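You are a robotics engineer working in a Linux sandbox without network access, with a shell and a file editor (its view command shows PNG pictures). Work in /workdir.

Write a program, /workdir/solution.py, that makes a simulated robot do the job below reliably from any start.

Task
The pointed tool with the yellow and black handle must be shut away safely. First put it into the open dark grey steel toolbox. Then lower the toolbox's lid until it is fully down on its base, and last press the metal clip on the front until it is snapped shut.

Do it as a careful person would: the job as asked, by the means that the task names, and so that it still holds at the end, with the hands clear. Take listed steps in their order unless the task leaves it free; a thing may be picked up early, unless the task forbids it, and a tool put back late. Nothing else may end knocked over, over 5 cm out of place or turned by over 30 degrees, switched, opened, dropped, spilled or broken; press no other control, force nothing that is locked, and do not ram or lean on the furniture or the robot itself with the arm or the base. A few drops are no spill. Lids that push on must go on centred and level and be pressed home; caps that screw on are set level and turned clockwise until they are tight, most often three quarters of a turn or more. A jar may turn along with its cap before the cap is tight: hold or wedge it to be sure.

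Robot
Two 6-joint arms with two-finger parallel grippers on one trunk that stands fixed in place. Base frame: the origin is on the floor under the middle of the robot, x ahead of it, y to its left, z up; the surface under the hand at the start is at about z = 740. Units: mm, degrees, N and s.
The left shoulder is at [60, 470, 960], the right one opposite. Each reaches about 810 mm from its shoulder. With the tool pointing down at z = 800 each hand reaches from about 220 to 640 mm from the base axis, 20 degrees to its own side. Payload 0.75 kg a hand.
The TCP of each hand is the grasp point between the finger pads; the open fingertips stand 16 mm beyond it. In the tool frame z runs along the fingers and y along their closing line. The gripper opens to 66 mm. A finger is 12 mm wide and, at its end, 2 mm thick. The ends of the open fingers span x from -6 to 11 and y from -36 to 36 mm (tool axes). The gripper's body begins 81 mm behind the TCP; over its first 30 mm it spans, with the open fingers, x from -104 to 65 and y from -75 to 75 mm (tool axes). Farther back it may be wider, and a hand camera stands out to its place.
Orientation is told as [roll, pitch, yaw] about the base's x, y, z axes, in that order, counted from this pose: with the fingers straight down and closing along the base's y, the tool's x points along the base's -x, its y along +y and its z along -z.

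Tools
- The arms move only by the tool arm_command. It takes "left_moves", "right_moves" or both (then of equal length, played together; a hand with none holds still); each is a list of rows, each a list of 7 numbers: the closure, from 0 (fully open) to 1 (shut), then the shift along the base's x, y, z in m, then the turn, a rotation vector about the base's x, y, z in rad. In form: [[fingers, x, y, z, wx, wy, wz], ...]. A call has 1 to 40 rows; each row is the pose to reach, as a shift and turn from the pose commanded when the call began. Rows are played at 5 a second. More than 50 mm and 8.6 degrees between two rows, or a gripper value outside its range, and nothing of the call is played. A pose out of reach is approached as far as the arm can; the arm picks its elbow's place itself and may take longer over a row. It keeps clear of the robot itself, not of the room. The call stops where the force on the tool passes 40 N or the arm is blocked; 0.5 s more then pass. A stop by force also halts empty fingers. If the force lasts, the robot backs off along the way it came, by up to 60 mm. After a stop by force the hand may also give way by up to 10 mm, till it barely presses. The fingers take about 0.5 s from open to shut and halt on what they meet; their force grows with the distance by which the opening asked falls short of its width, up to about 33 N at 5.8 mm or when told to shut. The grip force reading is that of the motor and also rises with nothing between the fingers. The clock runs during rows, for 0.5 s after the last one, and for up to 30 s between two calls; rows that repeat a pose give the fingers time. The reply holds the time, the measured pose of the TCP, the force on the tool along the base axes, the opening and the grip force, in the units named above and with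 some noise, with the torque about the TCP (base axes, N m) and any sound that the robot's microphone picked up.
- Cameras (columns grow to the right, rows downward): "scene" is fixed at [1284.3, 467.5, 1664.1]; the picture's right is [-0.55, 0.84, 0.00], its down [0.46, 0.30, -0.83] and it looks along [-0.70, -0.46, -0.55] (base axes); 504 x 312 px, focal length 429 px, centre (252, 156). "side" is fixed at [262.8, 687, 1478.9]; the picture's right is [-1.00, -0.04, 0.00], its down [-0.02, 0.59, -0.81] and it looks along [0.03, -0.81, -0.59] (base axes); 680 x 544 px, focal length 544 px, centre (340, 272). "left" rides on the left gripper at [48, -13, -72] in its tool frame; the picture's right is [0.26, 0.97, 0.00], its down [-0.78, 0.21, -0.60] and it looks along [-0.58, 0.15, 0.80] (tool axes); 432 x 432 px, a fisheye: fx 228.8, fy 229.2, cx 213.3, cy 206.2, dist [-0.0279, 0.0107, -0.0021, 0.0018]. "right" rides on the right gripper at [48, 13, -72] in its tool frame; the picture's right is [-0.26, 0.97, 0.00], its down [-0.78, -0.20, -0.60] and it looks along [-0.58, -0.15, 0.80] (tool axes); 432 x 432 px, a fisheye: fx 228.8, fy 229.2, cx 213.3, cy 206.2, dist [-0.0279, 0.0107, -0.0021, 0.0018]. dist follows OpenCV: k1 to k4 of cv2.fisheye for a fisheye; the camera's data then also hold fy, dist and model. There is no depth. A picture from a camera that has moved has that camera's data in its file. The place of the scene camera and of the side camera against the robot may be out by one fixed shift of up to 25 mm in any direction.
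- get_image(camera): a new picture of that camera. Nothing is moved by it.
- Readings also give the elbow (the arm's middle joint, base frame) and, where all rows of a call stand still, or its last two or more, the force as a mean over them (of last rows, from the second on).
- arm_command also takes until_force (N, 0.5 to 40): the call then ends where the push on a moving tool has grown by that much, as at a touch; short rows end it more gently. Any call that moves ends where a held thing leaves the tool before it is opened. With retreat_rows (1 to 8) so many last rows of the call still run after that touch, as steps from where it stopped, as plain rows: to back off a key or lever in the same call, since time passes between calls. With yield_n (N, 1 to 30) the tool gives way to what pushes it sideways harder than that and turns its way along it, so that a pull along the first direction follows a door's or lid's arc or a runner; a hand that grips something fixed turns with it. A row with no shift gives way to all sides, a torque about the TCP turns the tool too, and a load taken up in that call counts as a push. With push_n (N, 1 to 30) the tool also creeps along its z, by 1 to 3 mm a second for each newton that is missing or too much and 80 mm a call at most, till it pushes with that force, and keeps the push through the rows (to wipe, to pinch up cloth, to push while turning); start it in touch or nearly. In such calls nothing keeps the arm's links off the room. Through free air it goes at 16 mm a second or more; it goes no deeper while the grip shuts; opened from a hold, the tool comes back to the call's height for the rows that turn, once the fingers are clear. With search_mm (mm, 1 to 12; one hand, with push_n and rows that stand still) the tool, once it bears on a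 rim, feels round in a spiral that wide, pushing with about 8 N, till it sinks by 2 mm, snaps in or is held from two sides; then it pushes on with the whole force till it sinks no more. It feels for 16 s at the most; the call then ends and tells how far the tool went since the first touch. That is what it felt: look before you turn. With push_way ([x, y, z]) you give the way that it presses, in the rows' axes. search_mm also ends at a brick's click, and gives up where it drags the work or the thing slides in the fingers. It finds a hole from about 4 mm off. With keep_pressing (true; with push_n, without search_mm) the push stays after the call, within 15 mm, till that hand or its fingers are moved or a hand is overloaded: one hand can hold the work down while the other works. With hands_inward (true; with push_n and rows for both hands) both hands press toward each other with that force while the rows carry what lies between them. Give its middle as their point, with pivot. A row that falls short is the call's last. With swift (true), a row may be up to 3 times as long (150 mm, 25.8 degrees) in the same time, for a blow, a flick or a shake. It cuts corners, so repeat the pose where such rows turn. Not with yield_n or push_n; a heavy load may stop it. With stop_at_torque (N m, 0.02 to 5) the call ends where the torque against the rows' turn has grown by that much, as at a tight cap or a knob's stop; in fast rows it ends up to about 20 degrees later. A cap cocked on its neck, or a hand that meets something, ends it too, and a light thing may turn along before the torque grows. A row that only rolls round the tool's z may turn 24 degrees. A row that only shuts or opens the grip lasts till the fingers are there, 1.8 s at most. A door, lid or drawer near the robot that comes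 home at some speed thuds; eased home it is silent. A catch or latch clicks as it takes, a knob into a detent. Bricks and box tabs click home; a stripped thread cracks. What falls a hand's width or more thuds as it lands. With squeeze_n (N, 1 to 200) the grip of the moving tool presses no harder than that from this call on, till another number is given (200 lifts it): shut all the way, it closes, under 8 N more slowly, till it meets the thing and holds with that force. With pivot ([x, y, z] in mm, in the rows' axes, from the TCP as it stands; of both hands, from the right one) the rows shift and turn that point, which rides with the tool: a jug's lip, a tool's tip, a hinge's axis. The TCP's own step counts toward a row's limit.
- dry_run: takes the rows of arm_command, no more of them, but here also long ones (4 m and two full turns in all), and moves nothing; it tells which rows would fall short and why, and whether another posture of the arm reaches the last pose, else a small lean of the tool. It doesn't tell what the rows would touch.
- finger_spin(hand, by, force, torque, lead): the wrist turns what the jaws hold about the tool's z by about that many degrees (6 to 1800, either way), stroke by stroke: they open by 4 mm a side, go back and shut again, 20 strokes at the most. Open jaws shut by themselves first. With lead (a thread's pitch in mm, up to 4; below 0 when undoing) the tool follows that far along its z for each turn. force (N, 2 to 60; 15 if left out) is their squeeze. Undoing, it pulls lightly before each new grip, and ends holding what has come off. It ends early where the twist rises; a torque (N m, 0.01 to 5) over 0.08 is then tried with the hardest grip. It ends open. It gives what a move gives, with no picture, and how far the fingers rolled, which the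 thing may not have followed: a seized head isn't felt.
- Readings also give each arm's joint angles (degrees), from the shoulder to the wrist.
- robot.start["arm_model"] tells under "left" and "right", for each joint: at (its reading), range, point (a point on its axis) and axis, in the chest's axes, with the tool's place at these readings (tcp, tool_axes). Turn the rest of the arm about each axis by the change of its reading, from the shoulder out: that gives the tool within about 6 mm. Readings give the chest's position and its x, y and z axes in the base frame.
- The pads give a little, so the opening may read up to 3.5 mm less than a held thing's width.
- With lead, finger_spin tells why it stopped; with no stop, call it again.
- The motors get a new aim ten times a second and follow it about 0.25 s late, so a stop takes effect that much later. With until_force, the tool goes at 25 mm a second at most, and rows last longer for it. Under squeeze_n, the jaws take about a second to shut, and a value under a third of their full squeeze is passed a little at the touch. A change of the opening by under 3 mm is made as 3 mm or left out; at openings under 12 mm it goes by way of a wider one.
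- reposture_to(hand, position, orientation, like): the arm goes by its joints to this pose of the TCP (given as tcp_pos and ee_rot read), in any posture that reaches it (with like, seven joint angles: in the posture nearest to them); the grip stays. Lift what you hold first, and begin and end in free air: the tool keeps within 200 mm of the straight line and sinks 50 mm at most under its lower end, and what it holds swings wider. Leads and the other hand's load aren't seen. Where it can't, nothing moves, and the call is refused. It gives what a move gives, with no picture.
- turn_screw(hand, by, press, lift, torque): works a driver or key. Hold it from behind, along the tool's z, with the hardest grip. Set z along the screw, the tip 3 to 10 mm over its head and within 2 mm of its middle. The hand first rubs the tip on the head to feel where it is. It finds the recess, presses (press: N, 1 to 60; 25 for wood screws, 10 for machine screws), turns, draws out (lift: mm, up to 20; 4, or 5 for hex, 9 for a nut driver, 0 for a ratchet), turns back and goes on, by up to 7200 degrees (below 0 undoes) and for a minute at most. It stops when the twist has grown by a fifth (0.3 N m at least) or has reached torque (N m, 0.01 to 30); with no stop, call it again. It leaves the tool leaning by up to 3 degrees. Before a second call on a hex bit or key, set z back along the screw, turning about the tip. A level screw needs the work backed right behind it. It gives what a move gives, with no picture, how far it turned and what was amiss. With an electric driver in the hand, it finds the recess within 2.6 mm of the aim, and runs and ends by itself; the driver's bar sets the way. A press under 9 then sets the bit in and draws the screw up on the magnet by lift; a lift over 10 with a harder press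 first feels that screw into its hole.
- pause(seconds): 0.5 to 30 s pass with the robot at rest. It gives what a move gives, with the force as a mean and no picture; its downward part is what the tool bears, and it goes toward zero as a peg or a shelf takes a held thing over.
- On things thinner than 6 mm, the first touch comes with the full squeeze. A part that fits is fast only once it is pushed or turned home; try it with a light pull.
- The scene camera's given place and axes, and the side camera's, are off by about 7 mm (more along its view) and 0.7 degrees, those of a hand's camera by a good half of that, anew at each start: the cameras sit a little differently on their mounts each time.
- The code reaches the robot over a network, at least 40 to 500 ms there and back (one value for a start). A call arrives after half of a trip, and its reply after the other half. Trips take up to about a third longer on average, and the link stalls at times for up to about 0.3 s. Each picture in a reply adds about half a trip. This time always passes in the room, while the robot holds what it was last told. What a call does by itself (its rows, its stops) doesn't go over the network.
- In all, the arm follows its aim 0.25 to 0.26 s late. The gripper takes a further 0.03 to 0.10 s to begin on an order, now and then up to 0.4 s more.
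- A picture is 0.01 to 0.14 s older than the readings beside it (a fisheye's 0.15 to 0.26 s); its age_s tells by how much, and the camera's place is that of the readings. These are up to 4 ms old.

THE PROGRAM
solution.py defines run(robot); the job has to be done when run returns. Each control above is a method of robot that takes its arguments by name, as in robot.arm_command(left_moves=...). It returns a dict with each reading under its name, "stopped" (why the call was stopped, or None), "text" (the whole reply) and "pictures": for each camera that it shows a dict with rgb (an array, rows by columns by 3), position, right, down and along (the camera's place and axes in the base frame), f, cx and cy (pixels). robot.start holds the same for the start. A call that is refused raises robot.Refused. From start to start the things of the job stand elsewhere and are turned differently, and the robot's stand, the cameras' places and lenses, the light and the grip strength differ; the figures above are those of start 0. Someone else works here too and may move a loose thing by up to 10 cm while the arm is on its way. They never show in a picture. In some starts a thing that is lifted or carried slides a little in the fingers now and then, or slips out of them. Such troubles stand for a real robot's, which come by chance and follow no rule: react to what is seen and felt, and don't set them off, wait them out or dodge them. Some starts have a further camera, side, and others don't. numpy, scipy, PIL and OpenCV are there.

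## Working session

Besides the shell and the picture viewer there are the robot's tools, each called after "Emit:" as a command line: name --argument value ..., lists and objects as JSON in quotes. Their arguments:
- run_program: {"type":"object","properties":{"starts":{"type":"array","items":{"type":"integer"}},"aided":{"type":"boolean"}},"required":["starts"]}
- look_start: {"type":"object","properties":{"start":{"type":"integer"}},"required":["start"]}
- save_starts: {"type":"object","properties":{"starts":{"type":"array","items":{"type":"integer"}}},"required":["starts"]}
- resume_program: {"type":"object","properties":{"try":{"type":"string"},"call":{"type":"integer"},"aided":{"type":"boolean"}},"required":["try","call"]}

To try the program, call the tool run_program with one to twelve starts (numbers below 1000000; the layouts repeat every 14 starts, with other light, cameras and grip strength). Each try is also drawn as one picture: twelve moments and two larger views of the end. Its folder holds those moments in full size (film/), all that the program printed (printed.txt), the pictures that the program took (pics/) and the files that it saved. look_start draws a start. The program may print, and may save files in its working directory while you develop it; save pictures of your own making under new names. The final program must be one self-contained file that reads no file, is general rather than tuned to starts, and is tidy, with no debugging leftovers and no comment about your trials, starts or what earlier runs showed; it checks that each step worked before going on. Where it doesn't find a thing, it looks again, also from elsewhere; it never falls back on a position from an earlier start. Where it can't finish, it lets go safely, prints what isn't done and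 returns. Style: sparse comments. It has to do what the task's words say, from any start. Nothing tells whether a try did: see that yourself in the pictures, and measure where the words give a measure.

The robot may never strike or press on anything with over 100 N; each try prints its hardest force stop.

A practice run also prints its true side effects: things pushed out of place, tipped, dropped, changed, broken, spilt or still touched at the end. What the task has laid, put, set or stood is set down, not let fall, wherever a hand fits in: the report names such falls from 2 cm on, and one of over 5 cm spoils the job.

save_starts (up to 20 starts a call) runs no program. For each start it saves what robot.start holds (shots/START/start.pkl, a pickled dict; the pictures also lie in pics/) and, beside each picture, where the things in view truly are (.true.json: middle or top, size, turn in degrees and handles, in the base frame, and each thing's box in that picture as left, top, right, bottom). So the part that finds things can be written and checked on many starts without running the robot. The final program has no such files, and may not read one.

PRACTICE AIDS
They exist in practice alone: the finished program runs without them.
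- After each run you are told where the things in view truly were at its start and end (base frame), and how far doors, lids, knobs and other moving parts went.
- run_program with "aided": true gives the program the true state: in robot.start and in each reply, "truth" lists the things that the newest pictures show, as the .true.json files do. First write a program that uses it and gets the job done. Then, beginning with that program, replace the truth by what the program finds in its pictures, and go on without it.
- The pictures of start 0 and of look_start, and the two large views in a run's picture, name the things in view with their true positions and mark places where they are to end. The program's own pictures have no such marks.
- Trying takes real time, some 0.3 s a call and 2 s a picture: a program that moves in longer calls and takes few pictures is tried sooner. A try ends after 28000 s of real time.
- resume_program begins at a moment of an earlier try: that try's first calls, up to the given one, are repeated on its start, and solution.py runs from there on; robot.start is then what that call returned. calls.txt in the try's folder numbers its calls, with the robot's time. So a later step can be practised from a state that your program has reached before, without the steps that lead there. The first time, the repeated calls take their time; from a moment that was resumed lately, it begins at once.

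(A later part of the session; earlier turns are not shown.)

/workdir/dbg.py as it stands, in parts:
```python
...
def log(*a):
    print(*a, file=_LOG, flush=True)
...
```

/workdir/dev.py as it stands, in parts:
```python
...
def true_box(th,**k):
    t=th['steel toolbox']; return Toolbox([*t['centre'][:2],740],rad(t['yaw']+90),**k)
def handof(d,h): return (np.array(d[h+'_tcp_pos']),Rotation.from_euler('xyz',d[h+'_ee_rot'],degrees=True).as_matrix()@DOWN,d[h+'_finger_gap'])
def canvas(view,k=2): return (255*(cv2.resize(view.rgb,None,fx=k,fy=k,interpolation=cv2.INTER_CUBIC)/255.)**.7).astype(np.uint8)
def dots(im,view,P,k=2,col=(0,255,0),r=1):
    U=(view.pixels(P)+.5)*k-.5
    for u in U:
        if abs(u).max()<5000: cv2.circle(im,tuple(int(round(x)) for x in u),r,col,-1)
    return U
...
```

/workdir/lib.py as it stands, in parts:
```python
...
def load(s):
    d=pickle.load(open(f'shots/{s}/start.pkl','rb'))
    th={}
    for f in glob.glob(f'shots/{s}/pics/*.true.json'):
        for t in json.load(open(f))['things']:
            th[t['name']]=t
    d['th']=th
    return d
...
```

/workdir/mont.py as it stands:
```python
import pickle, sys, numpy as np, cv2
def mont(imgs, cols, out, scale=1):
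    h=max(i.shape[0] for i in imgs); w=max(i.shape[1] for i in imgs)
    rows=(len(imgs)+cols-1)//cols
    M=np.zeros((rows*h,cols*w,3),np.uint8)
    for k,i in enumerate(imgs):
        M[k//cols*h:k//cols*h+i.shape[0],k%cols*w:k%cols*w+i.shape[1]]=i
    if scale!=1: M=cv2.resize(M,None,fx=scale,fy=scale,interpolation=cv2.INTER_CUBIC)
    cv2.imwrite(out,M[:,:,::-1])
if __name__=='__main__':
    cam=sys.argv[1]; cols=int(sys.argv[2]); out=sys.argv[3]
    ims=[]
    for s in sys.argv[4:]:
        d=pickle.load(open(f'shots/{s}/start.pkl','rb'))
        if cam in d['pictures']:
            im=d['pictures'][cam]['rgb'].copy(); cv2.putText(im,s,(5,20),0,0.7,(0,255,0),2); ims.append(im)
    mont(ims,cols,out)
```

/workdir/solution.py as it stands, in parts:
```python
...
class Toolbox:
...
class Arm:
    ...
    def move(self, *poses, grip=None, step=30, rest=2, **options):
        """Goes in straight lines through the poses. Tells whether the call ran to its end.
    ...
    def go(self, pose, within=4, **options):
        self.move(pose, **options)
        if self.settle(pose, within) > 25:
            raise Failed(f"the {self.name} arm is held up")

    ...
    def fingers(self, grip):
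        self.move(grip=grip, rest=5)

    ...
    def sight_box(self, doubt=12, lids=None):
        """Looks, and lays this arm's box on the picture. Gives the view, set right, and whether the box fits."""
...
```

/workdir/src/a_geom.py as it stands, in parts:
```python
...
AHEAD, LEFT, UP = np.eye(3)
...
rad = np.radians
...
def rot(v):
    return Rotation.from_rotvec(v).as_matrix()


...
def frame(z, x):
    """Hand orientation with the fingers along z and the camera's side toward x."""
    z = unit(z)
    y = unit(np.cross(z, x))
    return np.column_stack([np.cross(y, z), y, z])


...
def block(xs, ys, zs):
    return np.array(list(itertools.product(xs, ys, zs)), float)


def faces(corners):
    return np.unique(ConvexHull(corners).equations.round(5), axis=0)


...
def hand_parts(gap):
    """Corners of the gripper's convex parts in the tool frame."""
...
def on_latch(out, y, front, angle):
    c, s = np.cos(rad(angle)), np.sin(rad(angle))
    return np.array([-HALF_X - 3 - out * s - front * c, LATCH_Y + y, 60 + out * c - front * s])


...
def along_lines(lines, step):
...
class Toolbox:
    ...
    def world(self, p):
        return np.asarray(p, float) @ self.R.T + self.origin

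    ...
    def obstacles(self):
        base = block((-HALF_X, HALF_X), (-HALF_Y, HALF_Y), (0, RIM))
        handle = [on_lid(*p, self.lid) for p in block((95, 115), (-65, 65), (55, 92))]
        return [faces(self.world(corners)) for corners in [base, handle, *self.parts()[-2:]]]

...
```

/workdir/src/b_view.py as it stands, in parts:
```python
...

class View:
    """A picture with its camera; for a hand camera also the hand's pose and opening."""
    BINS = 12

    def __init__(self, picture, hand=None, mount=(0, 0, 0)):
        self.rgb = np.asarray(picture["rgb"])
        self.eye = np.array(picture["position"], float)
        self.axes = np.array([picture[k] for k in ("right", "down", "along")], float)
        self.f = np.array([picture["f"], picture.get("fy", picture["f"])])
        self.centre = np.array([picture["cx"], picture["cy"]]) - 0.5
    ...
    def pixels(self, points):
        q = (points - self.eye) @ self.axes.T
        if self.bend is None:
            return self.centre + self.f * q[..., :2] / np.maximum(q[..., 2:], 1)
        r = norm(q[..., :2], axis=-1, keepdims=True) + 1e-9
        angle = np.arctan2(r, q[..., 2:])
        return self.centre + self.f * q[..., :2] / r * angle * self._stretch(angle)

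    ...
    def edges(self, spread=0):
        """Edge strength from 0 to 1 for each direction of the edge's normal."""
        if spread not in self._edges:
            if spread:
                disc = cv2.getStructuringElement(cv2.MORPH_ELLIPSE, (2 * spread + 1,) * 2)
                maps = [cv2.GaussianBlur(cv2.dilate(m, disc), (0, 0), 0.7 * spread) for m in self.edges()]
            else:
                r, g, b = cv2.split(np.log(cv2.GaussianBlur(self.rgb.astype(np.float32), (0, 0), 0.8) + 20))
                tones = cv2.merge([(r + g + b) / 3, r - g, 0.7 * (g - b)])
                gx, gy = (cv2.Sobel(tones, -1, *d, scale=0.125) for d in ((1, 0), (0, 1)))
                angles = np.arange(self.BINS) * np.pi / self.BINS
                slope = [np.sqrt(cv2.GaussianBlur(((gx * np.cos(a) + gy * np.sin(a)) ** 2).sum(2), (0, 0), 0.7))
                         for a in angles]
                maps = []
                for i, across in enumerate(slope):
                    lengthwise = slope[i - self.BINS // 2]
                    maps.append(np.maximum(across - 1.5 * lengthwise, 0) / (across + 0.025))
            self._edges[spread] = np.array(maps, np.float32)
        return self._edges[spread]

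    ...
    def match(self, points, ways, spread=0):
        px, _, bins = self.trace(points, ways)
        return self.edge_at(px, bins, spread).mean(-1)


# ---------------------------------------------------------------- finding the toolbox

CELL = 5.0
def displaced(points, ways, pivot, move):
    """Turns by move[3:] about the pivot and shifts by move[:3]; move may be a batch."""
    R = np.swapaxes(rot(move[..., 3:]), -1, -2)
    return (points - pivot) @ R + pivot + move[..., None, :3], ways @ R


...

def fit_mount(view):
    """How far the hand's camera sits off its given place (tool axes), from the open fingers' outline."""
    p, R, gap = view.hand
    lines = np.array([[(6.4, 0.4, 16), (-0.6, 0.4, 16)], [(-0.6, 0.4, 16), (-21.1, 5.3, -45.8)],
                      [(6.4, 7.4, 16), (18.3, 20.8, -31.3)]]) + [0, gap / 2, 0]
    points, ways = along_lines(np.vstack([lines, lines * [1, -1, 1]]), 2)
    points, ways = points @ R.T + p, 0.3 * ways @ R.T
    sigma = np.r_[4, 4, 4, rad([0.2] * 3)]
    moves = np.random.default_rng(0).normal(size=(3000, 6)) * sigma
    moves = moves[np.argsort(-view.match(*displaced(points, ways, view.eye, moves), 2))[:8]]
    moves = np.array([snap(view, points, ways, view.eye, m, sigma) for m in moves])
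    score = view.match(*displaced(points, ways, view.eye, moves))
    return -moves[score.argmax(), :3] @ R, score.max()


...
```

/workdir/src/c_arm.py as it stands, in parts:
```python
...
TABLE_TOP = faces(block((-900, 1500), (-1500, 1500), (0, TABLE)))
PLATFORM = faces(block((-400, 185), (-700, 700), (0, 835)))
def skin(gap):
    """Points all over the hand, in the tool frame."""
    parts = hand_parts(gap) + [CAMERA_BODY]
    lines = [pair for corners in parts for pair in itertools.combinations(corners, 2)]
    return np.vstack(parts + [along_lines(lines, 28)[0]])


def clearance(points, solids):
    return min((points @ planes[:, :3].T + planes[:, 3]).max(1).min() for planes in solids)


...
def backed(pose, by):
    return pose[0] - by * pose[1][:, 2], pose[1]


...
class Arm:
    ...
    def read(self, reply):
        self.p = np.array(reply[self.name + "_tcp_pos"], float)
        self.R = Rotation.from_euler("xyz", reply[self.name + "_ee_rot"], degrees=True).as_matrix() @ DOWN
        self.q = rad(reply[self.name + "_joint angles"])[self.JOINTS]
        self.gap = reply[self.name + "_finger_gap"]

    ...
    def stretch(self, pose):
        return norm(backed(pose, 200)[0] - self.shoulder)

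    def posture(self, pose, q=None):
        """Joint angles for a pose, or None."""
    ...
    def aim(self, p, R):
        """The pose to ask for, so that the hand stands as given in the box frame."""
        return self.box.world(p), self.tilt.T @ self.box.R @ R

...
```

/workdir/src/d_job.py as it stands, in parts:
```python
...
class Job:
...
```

View /workdir/v/a.png

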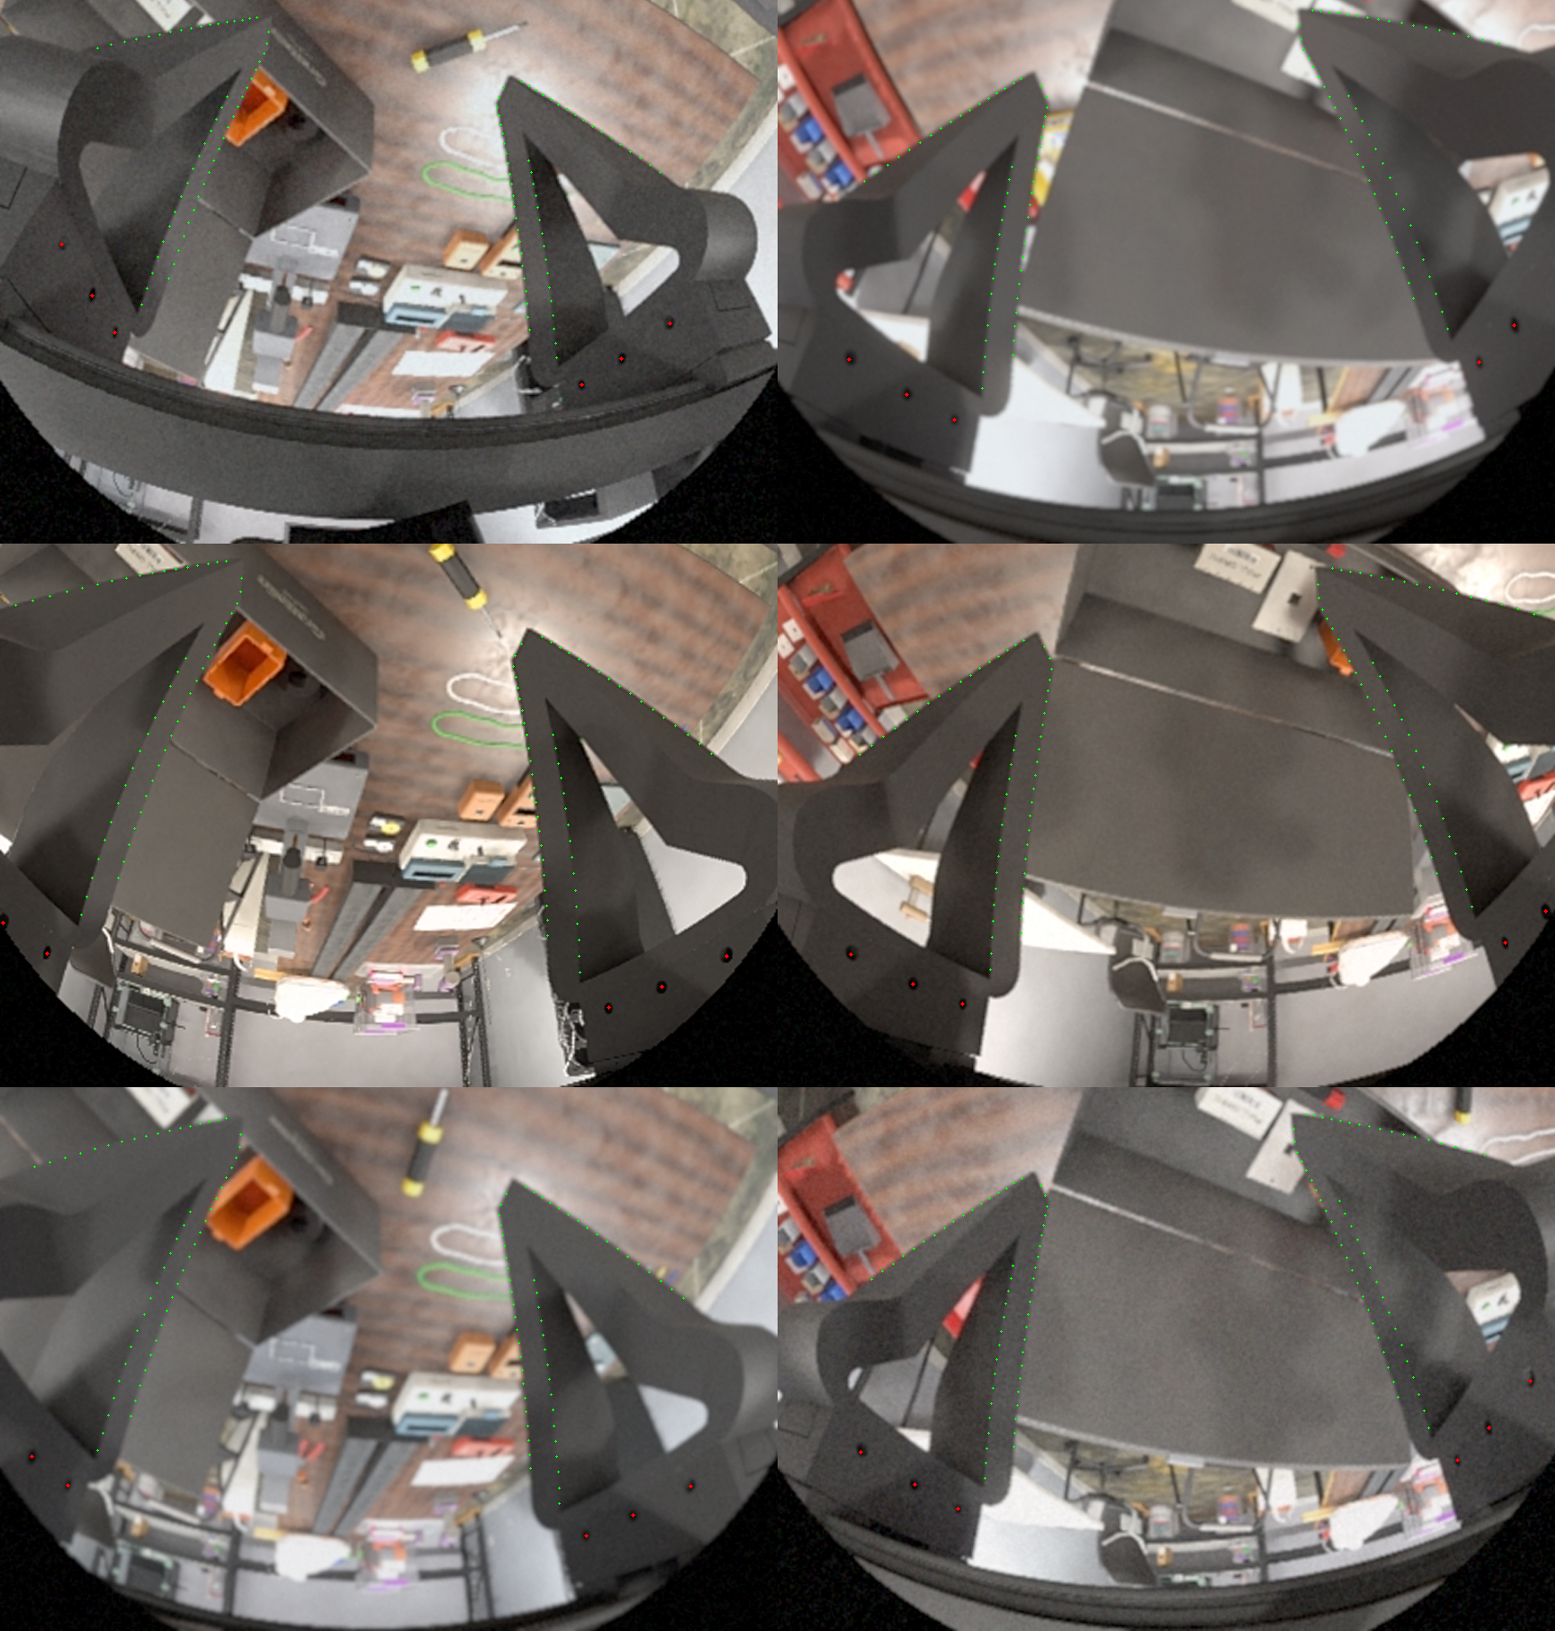

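```bash
cd /workdir && python3 - <<'E'
import re
s=open('src/b_view.py').read()
a=s.index('def fit_mount(view):'); b=s.index('# ---------------------------------------------------------------- finding the tool\n')
new='''# ---------------------------------------------------------------- finding the fingers

FINGER_EDGES = np.array([[(6.4, 0.3, 16), (-0.6, 0.3, 16)], [(-0.6, 0.3, 16), (-21.6, 5.6, -45.6)],
                         [(8.6, 3, 15.5), (18.1, 22.5, -30.8)], [(0.3, 2.6, -8.3), (-16.1, 7, -55.4)]])
FINGER_HOLES = block((12.7, 0.8, -11.1), (7.9,), (-62.3,))


def fit_mount(view):
    """How far the hand's camera sits off its given place (tool axes), from the open fingers, and the score."""
    p, R, gap = view.hand
    edges, holes = (np.vstack([(part + LEFT * gap / 2) * [1, side, 1] for side in (1, -1)]) @ R.T + p
                    for part in (FINGER_EDGES, FINGER_HOLES))
    points, ways = along_lines(edges, 3)
    grey = np.log(view.rgb.astype(np.float32).mean(2) + 10)
    filled = cv2.morphologyEx(cv2.GaussianBlur(grey, (0, 0), 1.2), cv2.MORPH_CLOSE, disc(6))
    dark = cv2.GaussianBlur(filled - grey, (0, 0), 1.5).clip(0)
    dark /= dark + 0.25
    sigma = np.r_[5, 5, 5, rad([0.25] * 3)]
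    random, moves = np.random.default_rng(0), np.zeros((1, 6))
    for spread, width, samples, keep in ((4, 1, 4000, 100), (2, 0.2, 2000, 50), (1, 0.08, 1000, 20), (0, 0.04, 500, 1)):
        moves = moves[np.arange(samples) % len(moves)] + random.normal(size=(samples, 6)) * sigma * width
        px = np.float32(view.pixels(displaced(holes, holes, view.eye, moves)[0]))
        score = (view.match(*displaced(points, 0.3 * ways, view.eye, moves), spread)
                 + 0.7 * cv2.remap(widened(dark, spread), px, None, cv2.INTER_LINEAR).mean(1)
                 - 0.003 * ((moves / sigma) ** 2).sum(1))
        moves = moves[np.argsort(-score)[:keep]]
    return -moves[0, :3] @ R, score.max()


'''
s=s[:a]+new+s[b:]
s=s.replace('''                disc = cv2.getStructuringElement(cv2.MORPH_ELLIPSE, (2 * spread + 1,) * 2)
                maps = [cv2.GaussianBlur(cv2.dilate(m, disc), (0, 0), 0.7 * spread) for m in self.edges()]
''','''                maps = [widened(m, spread) for m in self.edges()]
''')
s=s.replace('''class View:
''','''def disc(radius):
    return cv2.getStructuringElement(cv2.MORPH_ELLIPSE, (2 * radius + 1,) * 2)


def widened(image, spread):
    return cv2.GaussianBlur(cv2.dilate(image, disc(spread)), (0, 0), 0.7 * spread) if spread else image


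class View:
''',1)
open('src/b_view.py','w').write(s)
E
cat > t12.py <<'E'
from dev import *
for s in range(20):
    d=load(s); b=true_box(d['th']); t=d['th']['punch-down tool']
    print(s,[(fit_mount(View(d['pictures'][h],handof(d,h)))[0].round(1).tolist(),round(float(fit_mount(View(d['pictures'][h],handof(d,h)))[1]),2)) for h in ('left','right')],'box',b.origin[:2],round(np.degrees(b.yaw)),'latch',b.world(on_latch(80,0,8,70)).round(),'tool',t['centre'],round(t['yaw']),'side' in d['pictures'],np.round(d['arm_model']['left']['point'][1]))
E
python3 t12.py
```

```text
0 [([3.1, -1.2, -10.3], 1.01), ([-1.7, -2.2, -1.6], 0.94)] box [ 483. -140.] -35 latch [293. -87. 820.] tool [398.0, 190.0, 752.0] 131 True [ 60. 470.   0.]
1 [([-3.8, 2.5, 6.4], 1.04), ([-0.6, -5.2, 5.5], 0.99)] box [ 483. -140.] -35 latch [293. -87. 820.] tool [409.0, 193.0, 752.0] 50 True [ 60. 470.   0.]
2 [([0.5, 2.6, 2.8], 0.87), ([1.7, -0.1, -1.7], 0.91)] box [ 451. -114.] -40 latch [266. -45. 820.] tool [405.0, 162.0, 752.0] 178 True [ 60. 470.   0.]
3 [([0.1, 1.6, 1.4], 1.04), ([3.5, -5.4, -2.5], 0.91)] box [ 461. -104.] -37 latch [273. -45. 820.] tool [467.0, 195.0, 752.0] 4 True [ 60. 470.   0.]
4 [([-1.5, -1.1, -0.4], 0.96), ([0.4, -3.8, -2.7], 0.96)] box [ 457. -105.] -7 latch [ 264. -148.  820.] tool [408.0, 221.0, 752.0] 153 True [ 60. 470.   0.]
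5 [([4.2, 2.9, 1.2], 1.05), ([5.5, 2.5, -4.2], 1.0)] box [483. -90.] -35 latch [293. -37. 820.] tool [460.0, 194.0, 752.0] -7 True [ 60. 470.   0.]
6 [([-1.1, 0.0, 2.7], 1.03), ([2.8, -0.7, -1.1], 1.02)] box [483. -40.] -35 latch [293.  13. 820.] tool [379.0, 269.0, 752.0] 167 True [ 60. 470.   0.]
7 [([0.3, -1.7, 1.0], 1.03), ([2.0, -3.2, 2.3], 0.99)] box [533. -90.] -35 latch [343. -37. 820.] tool [435.0, 249.0, 752.0] 117 True [ 60. 470.   0.]
8 [([7.3, 0.5, -7.1], 0.98), ([3.1, 0.2, -0.3], 0.99)] box [483. -40.] -35 latch [293.  13. 820.] tool [412.0, 256.0, 752.0] 7 True [ 60. 470.   0.]
9 [([2.2, -1.8, -3.0], 1.0), ([-7.8, -2.1, 12.8], 0.69)] box [ 483. -140.] -35 latch [293. -87. 820.] tool [413.0, 198.0, 752.0] 121 True [ 60. 470.   0.]
10 [([3.7, -2.9, -2.0], 1.01), ([-0.1, 1.5, 3.8], 1.06)] box [533. -40.] -35 latch [343.  13. 820.] tool [471.0, 273.0, 752.0] 159 True [ 60. 470.   0.]
11 [([8.0, -4.0, -3.8], 0.94), ([-2.9, -4.6, 2.1], 0.97)] box [533. -90.] -35 latch [343. -37. 820.] tool [469.0, 219.0, 752.0] 3 True [ 60. 470.   0.]
12 [([-2.4, 1.8, 0.4], 0.95), ([-6.2, -2.5, 8.3], 0.83)] box [ 533. -140.] -35 latch [343. -87. 820.] tool [447.0, 160.0, 752.0] -158 True [ 60. 470.   0.]
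13 [([2.7, 0.0, -0.3], 1.13), ([-3.5, 2.4, 3.7], 0.98)] box [ 446. -102.] -18 latch [ 249. -107.  820.] tool [421.0, 246.0, 752.0] 106 True [ 60. 470.   0.]
14 [([1.9, -1.8, 0.2], 1.12), ([-1.6, -0.4, 4.5], 0.96)] box [ 483. -140.] -35 latch [293. -87. 820.] tool [398.0, 190.0, 752.0] 131 True [ 60. 470.   0.]
15 [([2.6, -2.5, -6.5], 1.02), ([-0.0, 2.0, -0.8], 1.08)] box [ 483. -140.] -35 latch [293. -87. 820.] tool [409.0, 193.0, 752.0] 50 True [ 60. 470.   0.]
16 [([-1.1, -3.6, 6.9], 0.94), ([5.4, 1.3, -7.3], 0.95)] box [ 451. -114.] -40 latch [266. -45. 820.] tool [405.0, 162.0, 752.0] 178 True [ 60. 470.   0.]
17 [([0.7, -2.4, -2.1], 1.04), ([3.6, 5.5, 1.7], 0.99)] box [ 461. -104.] -37 latch [273. -45. 820.] tool [467.0, 195.0, 752.0] 4 True [ 60. 470.   0.]
18 [([-2.5, 1.7, -3.2], 1.02), ([2.0, 2.8, -1.9], 1.01)] box [ 457. -105.] -7 latch [ 264. -148.  820.] tool [408.0, 221.0, 752.0] 153 True [ 60. 470.   0.]
19 [([1.6, -4.5, -5.2], 1.05), ([-3.6, 4.0, 1.7], 1.05)] box [483. -90.] -35 latch [293. -37. 820.] tool [460.0, 194.0, 752.0] -7 True [ 60. 470.   0.]
```

```bash
cd /workdir && grep -n "def fit_mount" -A3 src/b_view.py | head; cat > t12.py <<'E'
from dev import *
ims=[]
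for s,h in ((9,'right'),(12,'right')):
    d=load(s); m,sc=fit_mount(View(d['pictures'][h],handof(d,h))); v=View(d['pictures'][h],handof(d,h),m); im=canvas(v,2); p,R,gap=v.hand
    edges, holes = (np.vstack([(part + LEFT * gap / 2) * [1, side, 1] for side in (1, -1)]) @ R.T + p for part in (FINGER_EDGES, FINGER_HOLES))
    dots(im,v,along_lines(edges,3)[0]); dots(im,v,holes,col=(255,0,0),r=2); ims.append(im[200:])
mont(ims,2,'v/a.png',.8)
E
python3 t12.py
```

```text
219:def fit_mount(view):
220-    """How far the hand's camera sits off its given place (tool axes), from the open fingers, and the score."""
221-    p, R, gap = view.hand
222-    edges, holes = (np.vstack([(part + LEFT * gap / 2) * [1, side, 1] for side in (1, -1)]) @ R.T + p
```

View /workdir/v/a.png

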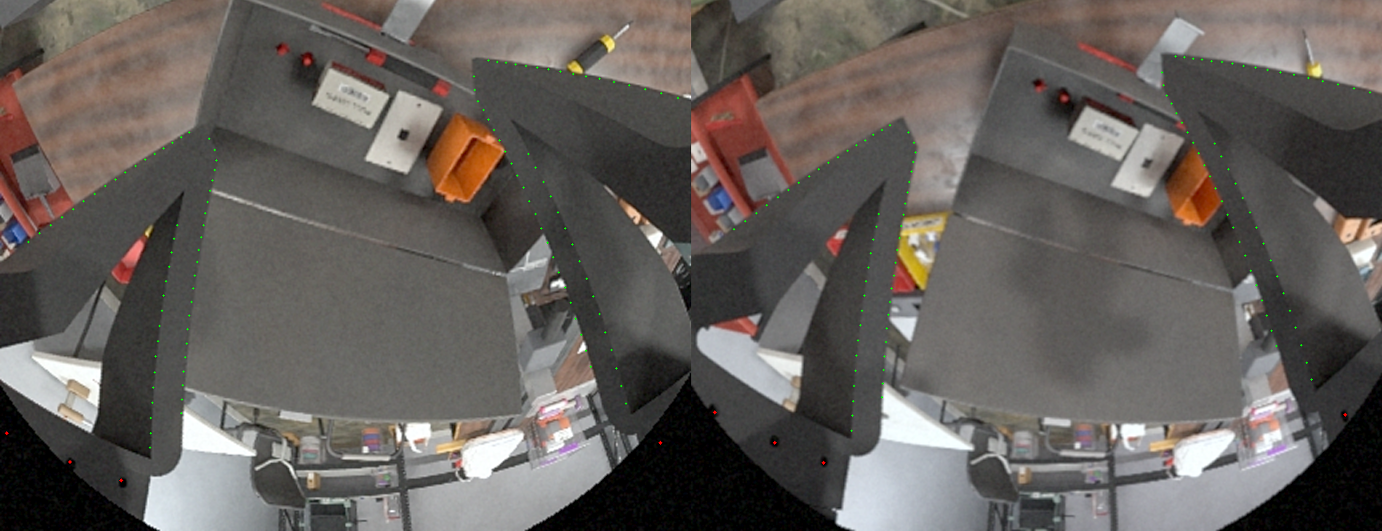

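```bash
cd /workdir && cat > t16.py <<'E'
from dev import *
def clip_pose(angle, stance, front=14):
    swing, dip, out, y = (np.interp(angle, [15, 65], ends) for ends in ((stance[1], stance[0]), (32, 47), (75, 64), (0, 4)))
    R = rot(UP * rad(swing)) @ frame([np.cos(rad(dip)), 0, -np.sin(rad(dip))], UP)
    return on_latch(out, y, front, angle) - R @ [3, 0, 16], R
LP=np.vstack([block(np.arange(5,92,4),np.arange(-18,19,4),(5,11)),block((88,94),np.arange(-18,19,4),(-2,4,10,14,18))])
LA={a:np.array([on_latch(*p,a) for p in LP]) for a in np.arange(0,71,1)}
F=faces(np.vstack(hand_parts(8)[3:]))
def sim(stance,err):
    cur=70; out=[]
    for a in np.arange(100,-1,-2.):
        p,R=clip_pose(a,stance); p=p+err
        ok=lambda b:(((LA[b]-p)@R)@F[:,:3].T+F[:,3]).max(1).min()>-.5
        n=next((b for b in range(cur,-1,-1) if ok(b)),-1)
        if n<0: out.append((int(a),'home' if cur<8 else 'JAM')); break
        if cur-n>10: out.append((int(a),f'jump{cur}-{n}'))
        cur=n
    return out,cur
if __name__=='__main__':
  for stance in ((-60,-25),(-75,-30),(-50,-15)):
    print(stance)
    for e in [(0,0,0),(8,0,0),(-8,0,0),(0,8,0),(0,-8,0),(0,0,8),(0,0,-8)]: print('  ',e,sim(stance,np.array(e)))
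  for s in (0,2,3,4,5,6,7,10,12,13):
    d=load(s)
    class Rb: start=d
    job=Job(Rb); L=job.left; L.box=true_box(d['th'],lid=0); print(s)
    for stance in ((-50,-15),(-60,-25),(-75,-30),(-75,-45)):
        P=[L.aim(*clip_pose(a,stance)) for a in (100,80,60,40,20,0)]; P=[backed(P[0],70)]+P
        cl=lambda S:round(min(clearance(skin(8)@R.T+p,S) for p,R in P))
        sk=skin(8); sk=sk[sk[:,2]<-20]; ob=L.box.obstacles()[:3]
        print('  ',stance,'st',[round(L.stretch(q)) for q in P],'strain',round(max(map(L.strain,P)),1),'plat',cl([PLATFORM]),'table',cl([TABLE_TOP]),'box',round(min(clearance(sk@R.T+p,ob) for p,R in P)))
E
python3 t16.py
```

```text
(-60, -25)
   (0, 0, 0) ([(2, 'home')], 0)
   (8, 0, 0) ([(100, 'jump70-57'), (8, 'home')], 1)
   (-8, 0, 0) ([], 1)
   (0, 8, 0) ([(2, 'home')], 0)
   (0, -8, 0) ([(100, 'jump70-55'), (2, 'home')], 0)
   (0, 0, 8) ([(100, 'jump70-56'), (6, 'home')], 1)
   (0, 0, -8) ([(0, 'home')], 0)
(-75, -30)
   (0, 0, 0) ([(2, 'home')], 0)
   (8, 0, 0) ([(8, 'home')], 0)
   (-8, 0, 0) ([], 1)
   (0, 8, 0) ([(2, 'home')], 0)
   (0, -8, 0) ([(100, 'jump70-57'), (2, 'home')], 0)
   (0, 0, 8) ([(6, 'home')], 1)
   (0, 0, -8) ([(0, 'home')], 0)
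(-50, -15)
   (0, 0, 0) ([(100, 'jump70-58'), (0, 'home')], 0)
   (8, 0, 0) ([(100, 'jump70-55'), (6, 'home')], 0)
   (-8, 0, 0) ([], 2)
   (0, 8, 0) ([(0, 'home')], 0)
   (0, -8, 0) ([(100, 'jump70-55'), (0, 'home')], 0)
   (0, 0, 8) ([(100, 'jump70-55'), (6, 'home')], 1)
   (0, 0, -8) ([(0, 'home')], 1)
0
   (-50, -15) st [435, 479, 473, 468, 454, 462, 483] strain inf plat 16 table 29 box 38
   (-60, -25) st [455, 492, 487, 480, 459, 456, 476] strain inf plat 33 table 29 box 23
   (-75, -30) st [494, 520, 515, 505, 470, 457, 475] strain inf plat 48 table 29 box 4
   (-75, -45) st [494, 520, 515, 508, 482, 468, 484] strain 5.2 plat 54 table 29 box 4
2
   (-50, -15) st [395, 435, 430, 424, 407, 411, 432] strain inf plat 9 table 29 box 38
   (-60, -25) st [417, 451, 446, 439, 414, 409, 428] strain inf plat 22 table 29 box 23
   (-75, -30) st [461, 482, 476, 466, 428, 411, 429] strain inf plat 35 table 29 box 4
   (-75, -45) st [461, 482, 476, 470, 443, 427, 443] strain 2.5 plat 44 table 29 box 4
3
   (-50, -15) st [392, 434, 429, 424, 408, 414, 435] strain inf plat 11 table 29 box 38
   (-60, -25) st [414, 449, 444, 437, 414, 410, 429] strain inf plat 22 table 29 box 23
   (-75, -30) st [455, 479, 473, 463, 426, 411, 429] strain inf plat 34 table 29 box 4
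   (-75, -45) st [455, 479, 473, 467, 440, 425, 441] strain 3.5 plat 44 table 29 box 4
4
   (-50, -15) st [465, 511, 508, 509, 521, 550, 565] strain 8.4 plat -22 table 29 box 38
   (-60, -25) st [458, 506, 503, 502, 505, 526, 540] strain inf plat -12 table 29 box 23
   (-75, -30) st [464, 510, 507, 502, 494, 514, 529] strain 8.9 plat -5 table 29 box 4
   (-75, -45) st [464, 510, 507, 503, 491, 494, 505] strain inf plat 8 table 29 box 4
5
   (-50, -15) st [394, 436, 431, 425, 409, 415, 436] strain inf plat 16 table 29 box 38
   (-60, -25) st [415, 451, 445, 438, 415, 411, 431] strain inf plat 33 table 29 box 23
   (-75, -30) st [457, 480, 475, 465, 428, 413, 431] strain inf plat 48 table 29 box 4
   (-75, -45) st [457, 480, 475, 468, 441, 426, 443] strain 3.4 plat 54 table 29 box 4
6
   (-50, -15) st [355, 395, 389, 384, 366, 369, 391] strain 8.9 plat 16 table 29 box 38
   (-60, -25) st [378, 411, 405, 398, 374, 367, 387] strain inf plat 33 table 29 box 23
   (-75, -30) st [423, 443, 437, 427, 388, 370, 388] strain 6.6 plat 48 table 29 box 4
   (-75, -45) st [423, 443, 437, 430, 403, 386, 403] strain 1.7 plat 54 table 29 box 4
7
   (-50, -15) st [425, 465, 459, 453, 434, 437, 458] strain inf plat 58 table 29 box 38
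   (-60, -25) st [449, 481, 476, 469, 443, 436, 455] strain inf plat 69 table 29 box 23
   (-75, -30) st [493, 513, 508, 497, 458, 439, 457] strain inf plat 75 table 29 box 4
   (-75, -45) st [493, 513, 508, 501, 473, 457, 473] strain 2.0 plat 100 table 29 box 4
10
   (-50, -15) st [389, 427, 421, 415, 394, 393, 414] strain 8.4 plat 58 table 29 box 38
   (-60, -25) st [415, 445, 439, 432, 404, 395, 414] strain 8.8 plat 69 table 29 box 23
   (-75, -30) st [461, 478, 472, 462, 421, 399, 416] strain 6.9 plat 75 table 29 box 4
   (-75, -45) st [461, 478, 472, 466, 437, 420, 436] strain 0.9 plat 100 table 29 box 4
12
   (-50, -15) st [464, 505, 500, 494, 477, 481, 502] strain inf plat 58 table 29 box 38
   (-60, -25) st [486, 520, 515, 508, 484, 479, 498] strain inf plat 69 table 29 box 23
   (-75, -30) st [528, 550, 545, 535, 498, 481, 499] strain inf plat 75 table 29 box 4
   (-75, -45) st [528, 550, 545, 538, 511, 496, 512] strain 6.4 plat 100 table 29 box 4
13
   (-50, -15) st [418, 466, 462, 461, 464, 488, 506] strain inf plat -13 table 29 box 38
   (-60, -25) st [420, 468, 464, 460, 454, 469, 485] strain inf plat -11 table 29 box 23
   (-75, -30) st [440, 481, 477, 470, 451, 460, 477] strain inf plat -6 table 29 box 4
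   (-75, -45) st [440, 481, 477, 471, 453, 450, 464] strain inf plat 9 table 29 box 4
```

```bash
cd /workdir && cat > t17.py <<'E'
from dev import *
import t16
def clip_pose(angle, stance, front=14):
    swing, dip, out, y = (np.interp(angle, [15, 65], ends) for ends in ((stance[1], stance[0]), (stance[3], stance[2]), (75, 62), (0, 6)))
    R = rot(UP * rad(swing)) @ frame([np.cos(rad(dip)), 0, -np.sin(rad(dip))], -UP)
    return on_latch(out, y, front, angle) - R @ [3, 0, 16], R
t16.clip_pose=clip_pose
S=((-60,-10,47,42),(-70,-15,47,42),(-70,-30,47,47),(-80,-30,50,47),(-80,-45,55,50))
for stance in S:
    print(stance,[t16.sim(stance,np.array(e)) for e in [(0,0,0),(8,0,0),(-8,0,0),(0,8,0),(0,-8,0),(0,0,8),(0,0,-8)]])
for s in (0,2,4,6,10,12,13):
    d=load(s)
    class Rb: start=d
    job=Job(Rb); L=job.left; L.box=true_box(d['th'],lid=0); print(s)
    for stance in S:
        P=[L.aim(*clip_pose(a,stance)) for a in (100,80,60,50,40,30,20,0)]; P=[backed(P[0],70)]+P
        cl=lambda S:round(min(clearance(skin(8)@R.T+p,S) for p,R in P))
        sk=skin(8); sk=sk[sk[:,2]<-20]; ob=L.box.obstacles()[:3]; Q=[L.posture(q) for q in P]
        print('  ',stance,'st',max(round(L.stretch(q)) for q in P),'q5',[None if q is None else round(np.degrees(q[4])) for q in Q],'q4',[None if q is None else round(np.degrees(q[3])) for q in Q[1::3]],'strain',round(max(map(L.strain,P)),1),'plat',cl([PLATFORM]),'table',cl([TABLE_TOP]),'box',round(min(clearance(sk@R.T+p,ob) for p,R in P)))
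E
python3 t17.py
```

```text
(-60, -10, 47, 42) [([(100, 'jump70-56'), (4, 'home')], 1), ([(100, 'jump70-53'), (8, 'home')], 0), ([], 1), ([(4, 'home')], 1), ([(100, 'jump70-51'), (4, 'home')], 1), ([(100, 'jump70-53'), (6, 'home')], 0), ([(2, 'home')], 1)]
(-70, -15, 47, 42) [([(4, 'home')], 0), ([(100, 'jump70-57'), (10, 'home')], 1), ([], 0), ([(4, 'home')], 0), ([(100, 'jump70-53'), (4, 'home')], 0), ([(100, 'jump70-55'), (6, 'home')], 0), ([(2, 'home')], 1)]
(-70, -30, 47, 47) [([(6, 'home')], 0), ([(100, 'jump70-57'), (12, 'home')], 0), ([(0, 'home')], 0), ([(6, 'home')], 0), ([(100, 'jump70-53'), (6, 'home')], 0), ([(100, 'jump70-55'), (8, 'home')], 1), ([(6, 'home')], 1)]
(-80, -30, 50, 47) [([(100, 'jump70-58'), (6, 'home')], 0), ([(100, 'jump70-50'), (12, 'home')], 0), ([(0, 'home')], 0), ([(6, 'home')], 0), ([(100, 'jump70-36'), (6, 'home')], 0), ([(100, 'jump70-49'), (8, 'home')], 1), ([(6, 'home')], 1)]
(-80, -45, 55, 50) [([(100, 'jump70-47'), (10, 'home')], 1), ([(100, 'jump70-36'), (18, 'home')], 0), ([(100, 'jump70-54'), (2, 'home')], 0), ([(8, 'home')], 0), ([(100, 'jump70-23'), (10, 'home')], 1), ([(100, 'jump70-39'), (8, 'home')], 0), ([(100, 'jump70-57'), (10, 'home')], 1)]
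0
   (-60, -10, 47, 42) st 516 q5 [31, 28, 29, 26, 17, None, 12, 20, 27] q4 [60, 49, -47] strain inf plat 45 table 30 box 17
   (-70, -15, 47, 42) st 514 q5 [42, 38, 39, 35, 25, 16, None, 16, 22] q4 [56, 54, -37] strain inf plat 50 table 30 box 5
   (-70, -30, 47, 47) st 519 q5 [42, 38, 39, 37, 30, 24, 20, 20, 24] q4 [56, 50, 10] strain 4.4 plat 55 table 30 box 5
   (-80, -30, 50, 47) st 538 q5 [53, 49, 50, 47, 38, 30, 24, 20, 24] q4 [47, 46, 12] strain 4.1 plat 64 table 30 box -4
   (-80, -45, 55, 50) st 546 q5 [55, 51, 52, 51, 45, 40, 36, 32, 34] q4 [39, 38, 28] strain 4.6 plat 67 table 31 box -6
2
   (-60, -10, 47, 42) st 465 q5 [34, 30, 30, 27, 18, None, None, 13, 19] q4 [70, 69, -60] strain inf plat 33 table 30 box 17
   (-70, -15, 47, 42) st 475 q5 [44, 39, 40, 36, 26, 16, None, None, 14] q4 [63, 67, None] strain inf plat 34 table 30 box 5
   (-70, -30, 47, 47) st 475 q5 [44, 39, 40, 37, 31, 24, 19, 15, 18] q4 [63, 60, 28] strain 7.2 plat 43 table 30 box 5
   (-80, -30, 50, 47) st 500 q5 [53, 48, 49, 46, 38, 30, 22, 16, 18] q4 [52, 53, 29] strain 6.6 plat 51 table 30 box -4
   (-80, -45, 55, 50) st 506 q5 [54, 48, 49, 48, 43, 38, 34, 29, 30] q4 [44, 44, 38] strain 0.8 plat 48 table 31 box -6
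4
   (-60, -10, 47, 42) st 594 q5 [None, None, 13, 17, 25, 34, 45, 57, 65] q4 [None, -41, -48] strain inf plat -2 table 30 box 17
   (-70, -15, 47, 42) st 582 q5 [12, 13, 15, 15, 18, 27, 38, 51, 58] q4 [28, -28, -48] strain 13.0 plat 6 table 30 box 5
   (-70, -30, 47, 47) st 564 q5 [12, 13, 15, 16, 19, 24, 31, 40, 45] q4 [28, -14, -37] strain 9.1 plat 6 table 30 box 5
   (-80, -30, 50, 47) st 564 q5 [24, 24, 25, 24, 22, 24, 30, 39, 45] q4 [35, 4, -36] strain 7.0 plat 20 table 30 box -4
   (-80, -45, 55, 50) st 556 q5 [31, 31, 32, 33, 30, 30, 31, 34, 38] q4 [24, 9, -19] strain 5.0 plat 20 table 31 box -6
6
   (-60, -10, 47, 42) st 424 q5 [33, 29, 29, 26, 17, None, None, None, 16] q4 [79, 84, None] strain inf plat 45 table 30 box 17
   (-70, -15, 47, 42) st 435 q5 [43, 37, 38, 35, 25, 16, None, None, None] q4 [70, 76, None] strain inf plat 50 table 30 box 5
   (-70, -30, 47, 47) st 435 q5 [43, 37, 38, 36, 29, 23, 16, None, 13] q4 [70, 69, None] strain inf plat 55 table 30 box 5
   (-80, -30, 50, 47) st 460 q5 [51, 45, 46, 44, 35, 28, 20, 12, 13] q4 [57, 59, 41] strain 9.1 plat 64 table 30 box -4
   (-80, -45, 55, 50) st 466 q5 [51, 44, 45, 45, 40, 36, 31, 26, 27] q4 [48, 48, 45] strain 1.7 plat 67 table 31 box -6
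10
   (-60, -10, 47, 42) st 449 q5 [38, 33, 34, 31, 22, 13, None, None, 13] q4 [70, 72, None] strain inf plat 76 table 30 box 17
   (-70, -15, 47, 42) st 470 q5 [48, 43, 43, 40, 30, 20, None, None, None] q4 [62, 68, None] strain inf plat 78 table 30 box 5
   (-70, -30, 47, 47) st 470 q5 [48, 43, 43, 41, 35, 28, 22, 17, 18] q4 [62, 61, 42] strain 6.1 plat 91 table 30 box 5
   (-80, -30, 50, 47) st 495 q5 [57, 51, 52, 49, 41, 33, 25, 18, 18] q4 [52, 54, 43] strain 5.4 plat 91 table 30 box -4
   (-80, -45, 55, 50) st 500 q5 [57, 50, 52, 51, 46, 41, 36, 32, 32] q4 [44, 45, 43] strain 0.4 plat 106 table 31 box -6
12
   (-60, -10, 47, 42) st 535 q5 [37, 35, 35, 32, 23, 16, 13, 20, 26] q4 [53, 46, -34] strain 8.3 plat 76 table 30 box 17
   (-70, -15, 47, 42) st 543 q5 [48, 45, 46, 41, 31, 21, 15, 16, 23] q4 [51, 50, -21] strain 7.4 plat 78 table 30 box 5
   (-70, -30, 47, 47) st 543 q5 [48, 45, 46, 43, 36, 30, 26, 24, 28] q4 [51, 47, 16] strain 4.7 plat 91 table 30 box 5
   (-80, -30, 50, 47) st 568 q5 [60, 56, 57, 54, 45, 36, 29, 25, 28] q4 [44, 43, 18] strain 11.1 plat 91 table 30 box -4
   (-80, -45, 55, 50) st 575 q5 [62, 59, 60, 58, 52, 47, 42, 38, 41] q4 [37, 36, 28] strain 13.0 plat 106 table 31 box -6
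13
   (-60, -10, 47, 42) st 538 q5 [None, None, None, None, 12, 20, 30, 41, 47] q4 [None, -36, -55] strain inf plat -4 table 30 box 17
   (-70, -15, 47, 42) st 527 q5 [19, 17, 18, 15, None, 14, 23, 35, 41] q4 [63, None, -55] strain inf plat 6 table 30 box 5
   (-70, -30, 47, 47) st 518 q5 [19, 17, 18, 16, 13, 14, 19, 26, 30] q4 [63, 23, -36] strain 8.7 plat 6 table 30 box 5
   (-80, -30, 50, 47) st 518 q5 [31, 28, 29, 26, 20, 16, 19, 25, 30] q4 [52, 33, -34] strain 6.2 plat 19 table 30 box -4
   (-80, -45, 55, 50) st 518 q5 [35, 32, 33, 33, 28, 26, 24, 24, 28] q4 [37, 27, -5] strain 2.4 plat 18 table 31 box -6
```

```bash
cd /workdir && sed -n 158,164p runs/008_start0/calls.txt | cut -c1-200; cat src/*.py > solution.py; cat dbg.py >> solution.py; cat >> solution.py <<'E'
def _run(robot):
    print([k for k in robot.start if not k.startswith(('left_','right_'))], list(robot.start.get('pictures',{})))
    st=dict(robot.start); st['pictures']={n:robot.get_image(camera=n)['pictures'][n] for n in ('left','right','scene')}; robot.start=st
    job=Job(robot); arm=job.left
    for a in job.arms: a.box=Toolbox([486,-127,743],rad(-34.5),0)
    arm.sight_box()
    def pinch(angle,dip=68):
        return arm.aim(on_latch(78,0,8,angle),frame([np.cos(rad(dip)),0,-np.sin(rad(dip))],-UP))
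    def truth(tag):
        t=robot.get_image(camera='scene').get('truth'); t=t if isinstance(t,list) else t['things']
        print(tag,[(x['name'],x['centre']) for x in t if 'toolbox' in x['name']])
    arm.go(backed(pinch(70),60)); arm.sight_box(); arm.go(backed(pinch(70),35),within=3); arm.go(pinch(70),step=10); truth('before')
    arm.move(grip=1.0,rest=7,squeeze_n=10)
    arm.move(*(pinch(a) for a in range(66,30,-4))); truth('carried')
    arm.fingers(0.0); robot.pause(seconds=2); truth('let go')
    arm.move(grip=1.0,rest=7)
    arm.move(*(pinch(a) for a in range(30,8,-3))); truth('carried')
    arm.fingers(0.0); robot.pause(seconds=2); truth('let go'); arm.sight_box()
E
```

```text
158 253.1 s arm_command
159 254.6 s arm_command
160 255.8 s arm_command
161 260.0 s arm_command
162 260.1 s get_image
163 262.9 s arm_command
164 264.1 s arm_command
```

Emit:
resume_program --try "008_start0" --call 161 --aided true

```text
start 0: the program ran to its end; ended at 293 s after 24 calls; force stops 11, the hardest at 45 N; side effects: toolbox lid is still touched; picture: runs/009_start0/film.png
truly, at the start (base frame, mm): punch-down tool middle [398.0, 190.0, 752.0], turned 131.0 degrees; steel toolbox middle [483.0, -140.0, 807.0], turned -125.0 degrees; steel toolbox lid middle [613.0, -231.0, 970.0], turned to 105.0 degrees (shut 0.0, open 105.0); toolbox latch middle [319.0, -105.0, 809.0], turned to 70.0 degrees (shut 0.0, open 70.0); wire nut middle [354.0, -262.0, 755.0], turned -119.0 degrees; wire nut middle [373.0, -234.0, 755.0], turned -124.0 degrees; pull grip box middle [426.0, -192.0, 764.0], turned -127.0 degrees; screwdriver middle [390.0, -144.0, 756.0], turned -126.0 degrees; wall plate middle [506.0, -132.0, 747.0], turned -123.0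 degrees
truly, at the end (base frame, mm): punch-down tool middle [470.0, -233.0, 756.0], turned 51.0 degrees; steel toolbox middle [483.0, -140.0, 807.0], turned -125.0 degrees; steel toolbox lid middle [483.0, -140.0, 904.0], turned to -0.0 degrees (shut 0.0, open 105.0); toolbox latch middle [346.0, -123.0, 845.0], turned to 8.0 degrees (shut 0.0, open 70.0); pull grip box middle [428.0, -190.0, 764.0], turned -127.0 degrees; wall plate middle [506.0, -132.0, 747.0], turned -123.0 degrees; outlet box middle [542.0, -56.0, 778.0], turned -125.0 degrees; keystone jack middle [567.0, -501.0, 755.0], turned -107.0 degrees; keystone jack middle [618.0, -472.0, 755.0], turned -108.0 degrees; keystone jack middle [571.0, -537.0, 755.0], turned -114.0 degrees; keystone jack middle [616.0, -504.0, 755.0], turned -97.0 degrees; insert press power switch middle [734.0, -28.0, 795.0], turned to -24.0 degrees (shut -24.0, open 24.0); jacks bin middle [615.0, -510.0, 762.0], turned -90.0 degrees; keystone jack middle [620.0, -541.0, 755.0], turned -65.0 degrees
truly, parts that move: steel toolbox lid turns from 0 (shut) to 105 (open) degrees: 105 at the start, -0 to 105 on the way, -0 at the end; toolbox latch turns from 0 (shut) to 70 (open) degrees: 70 at the start, 8 to 70 on the way, 8 at the end; insert press power switch turns from -24 (shut) to 24 (open) degrees: -24 at the start, -24 to -24 on the way, -24 at the end; insert press handle slides from 0 (shut) to 62 (open) mm: -0 at the start, -0 to -0 on the way, -0 at the end; cell tester test button slides from 0 (shut) to 3 (open) mm: -0 at the start, -0 to -0 on the way, -0 at the end
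['stopped', 'text', 'time_s', "left joints allow a turn about the tool's z of", 'chest position', 'chest axes', 'stops so far', 'truth', 'pictures', 'arm_model'] []
before [('steel toolbox', [483.0, -140.0, 807.0]), ('steel toolbox lid', [483.0, -140.0, 904.0]), ('toolbox latch', [319.0, -105.0, 809.0])]
carried [('steel toolbox', [483.0, -140.0, 807.0]), ('steel toolbox lid', [483.0, -140.0, 904.0]), ('toolbox latch', [330.0, -113.0, 834.0])]
let go [('steel toolbox', [483.0, -140.0, 807.0]), ('steel toolbox lid', [483.0, -140.0, 904.0]), ('toolbox latch', [330.0, -113.0, 834.0])]
carried [('steel toolbox', [483.0, -140.0, 807.0]), ('steel toolbox lid', [483.0, -140.0, 904.0]), ('toolbox latch', [345.0, -123.0, 845.0])]
let go [('steel toolbox', [483.0, -140.0, 807.0]), ('steel toolbox lid', [483.0, -140.0, 904.0]), ('toolbox latch', [346.0, -123.0, 845.0])]
```

```bash
cd /workdir && cat runs/009_start0/log.txt | sed 's/np.float64//g; s/array//g' | cut -c1-170; ls runs/009_start0/*.jpg; python3 -c "
from mont import mont; import cv2,glob
mont([cv2.imread(f)[:,:,::-1] for f in sorted(glob.glob('runs/009_start0/fit*.jpg'))],3,'v/a.png',.6)"
```

```text
  BOX 4 left [ 485. -126.  743.] yaw -34.5 tilt [-0.8 -0.8  2.6] [(0, (0.48))] mount [  3.2  -1.5 -11.3] 0.93
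 5 l t263 p[275. -66. 882.] err[-2. -5.  4.] gap66 F[ 0. -2.  6.] st528 q[ 72.  38.  70. -14.  55.  41.]
 6 l t264 p[279. -64. 877.] err[ 0. -0. -1.] gap66 F[-2.  0.  4.] st528 q[ 72.  38.  70. -14.  55.  41.]
  BOX 7 left [ 486. -127.  741.] yaw -34.5 tilt [-0.8 -0.3  2.2] [(0, (0.53))] mount [  3.2  -1.5 -11.3] 0.93
 8 l t266 p[286. -68. 848.] err[-2.  1. -5.] gap66 F[-15.  10.   2.] st530 q[ 71.  42.  69. -16.  53.  42.]
 9 l t267 p[288. -72. 853.] err[ 1. -1.  0.] gap66 F[-9.  5.  2.] st533 q[ 71.  42.  68. -15.  53.  42.]
 10 l t269 p[296. -77. 819.] err[-2. -1. -1.] gap66 F[-16.  10.   4.] st537 q[ 71.  46.  67. -16.  50.  42.]
 12 l t274 p[297. -79. 819.] err[0. 0. 0.] gap32 F[-12.   8.   0.] st538 q[ 71.  47.  66. -16.  50.  42.]
 13 l t277 p[314. -91. 859.] err[-4. -2. -2.] gap31 F[-21.  11.  -2.] st563 q[ 69.  48.  55. -13.  60.  37.]
 15 l t278 p[318. -90. 859.] err[0. 0. 0.] gap66 F[-4.  3.  2.] st563 q[ 69.  48.  55. -13.  60.  37.]
 18 l t286 p[316. -92. 859.] err[0. 0. 0.] gap32 F[-1. -2.  1.] st563 q[ 69.  49.  54. -13.  60.  37.]
 19 l t288 p[ 339. -109.  876.] err[-4. -3. -1.] gap32 F[-27.  15.  -2.] st591 q[ 68.  56.  37. -12.  70.  33.]
 21 l t290 p[ 344. -107.  876.] err[0. 0. 0.] gap66 F[-18.  11.  -1.] st591 q[ 67.  56.  36. -12.  70.  33.]
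  BOX 24 left [ 484. -130.  743.] yaw -34.5 tilt [-0.6 -0.1  2. ] [(0, (0.38))] mount [  3.2  -1.5 -11.3] 0.93
cpu 2.2064065569999998
runs/009_start0/fit_004_left.jpg
runs/009_start0/fit_007_left.jpg
runs/009_start0/fit_024_left.jpg
```

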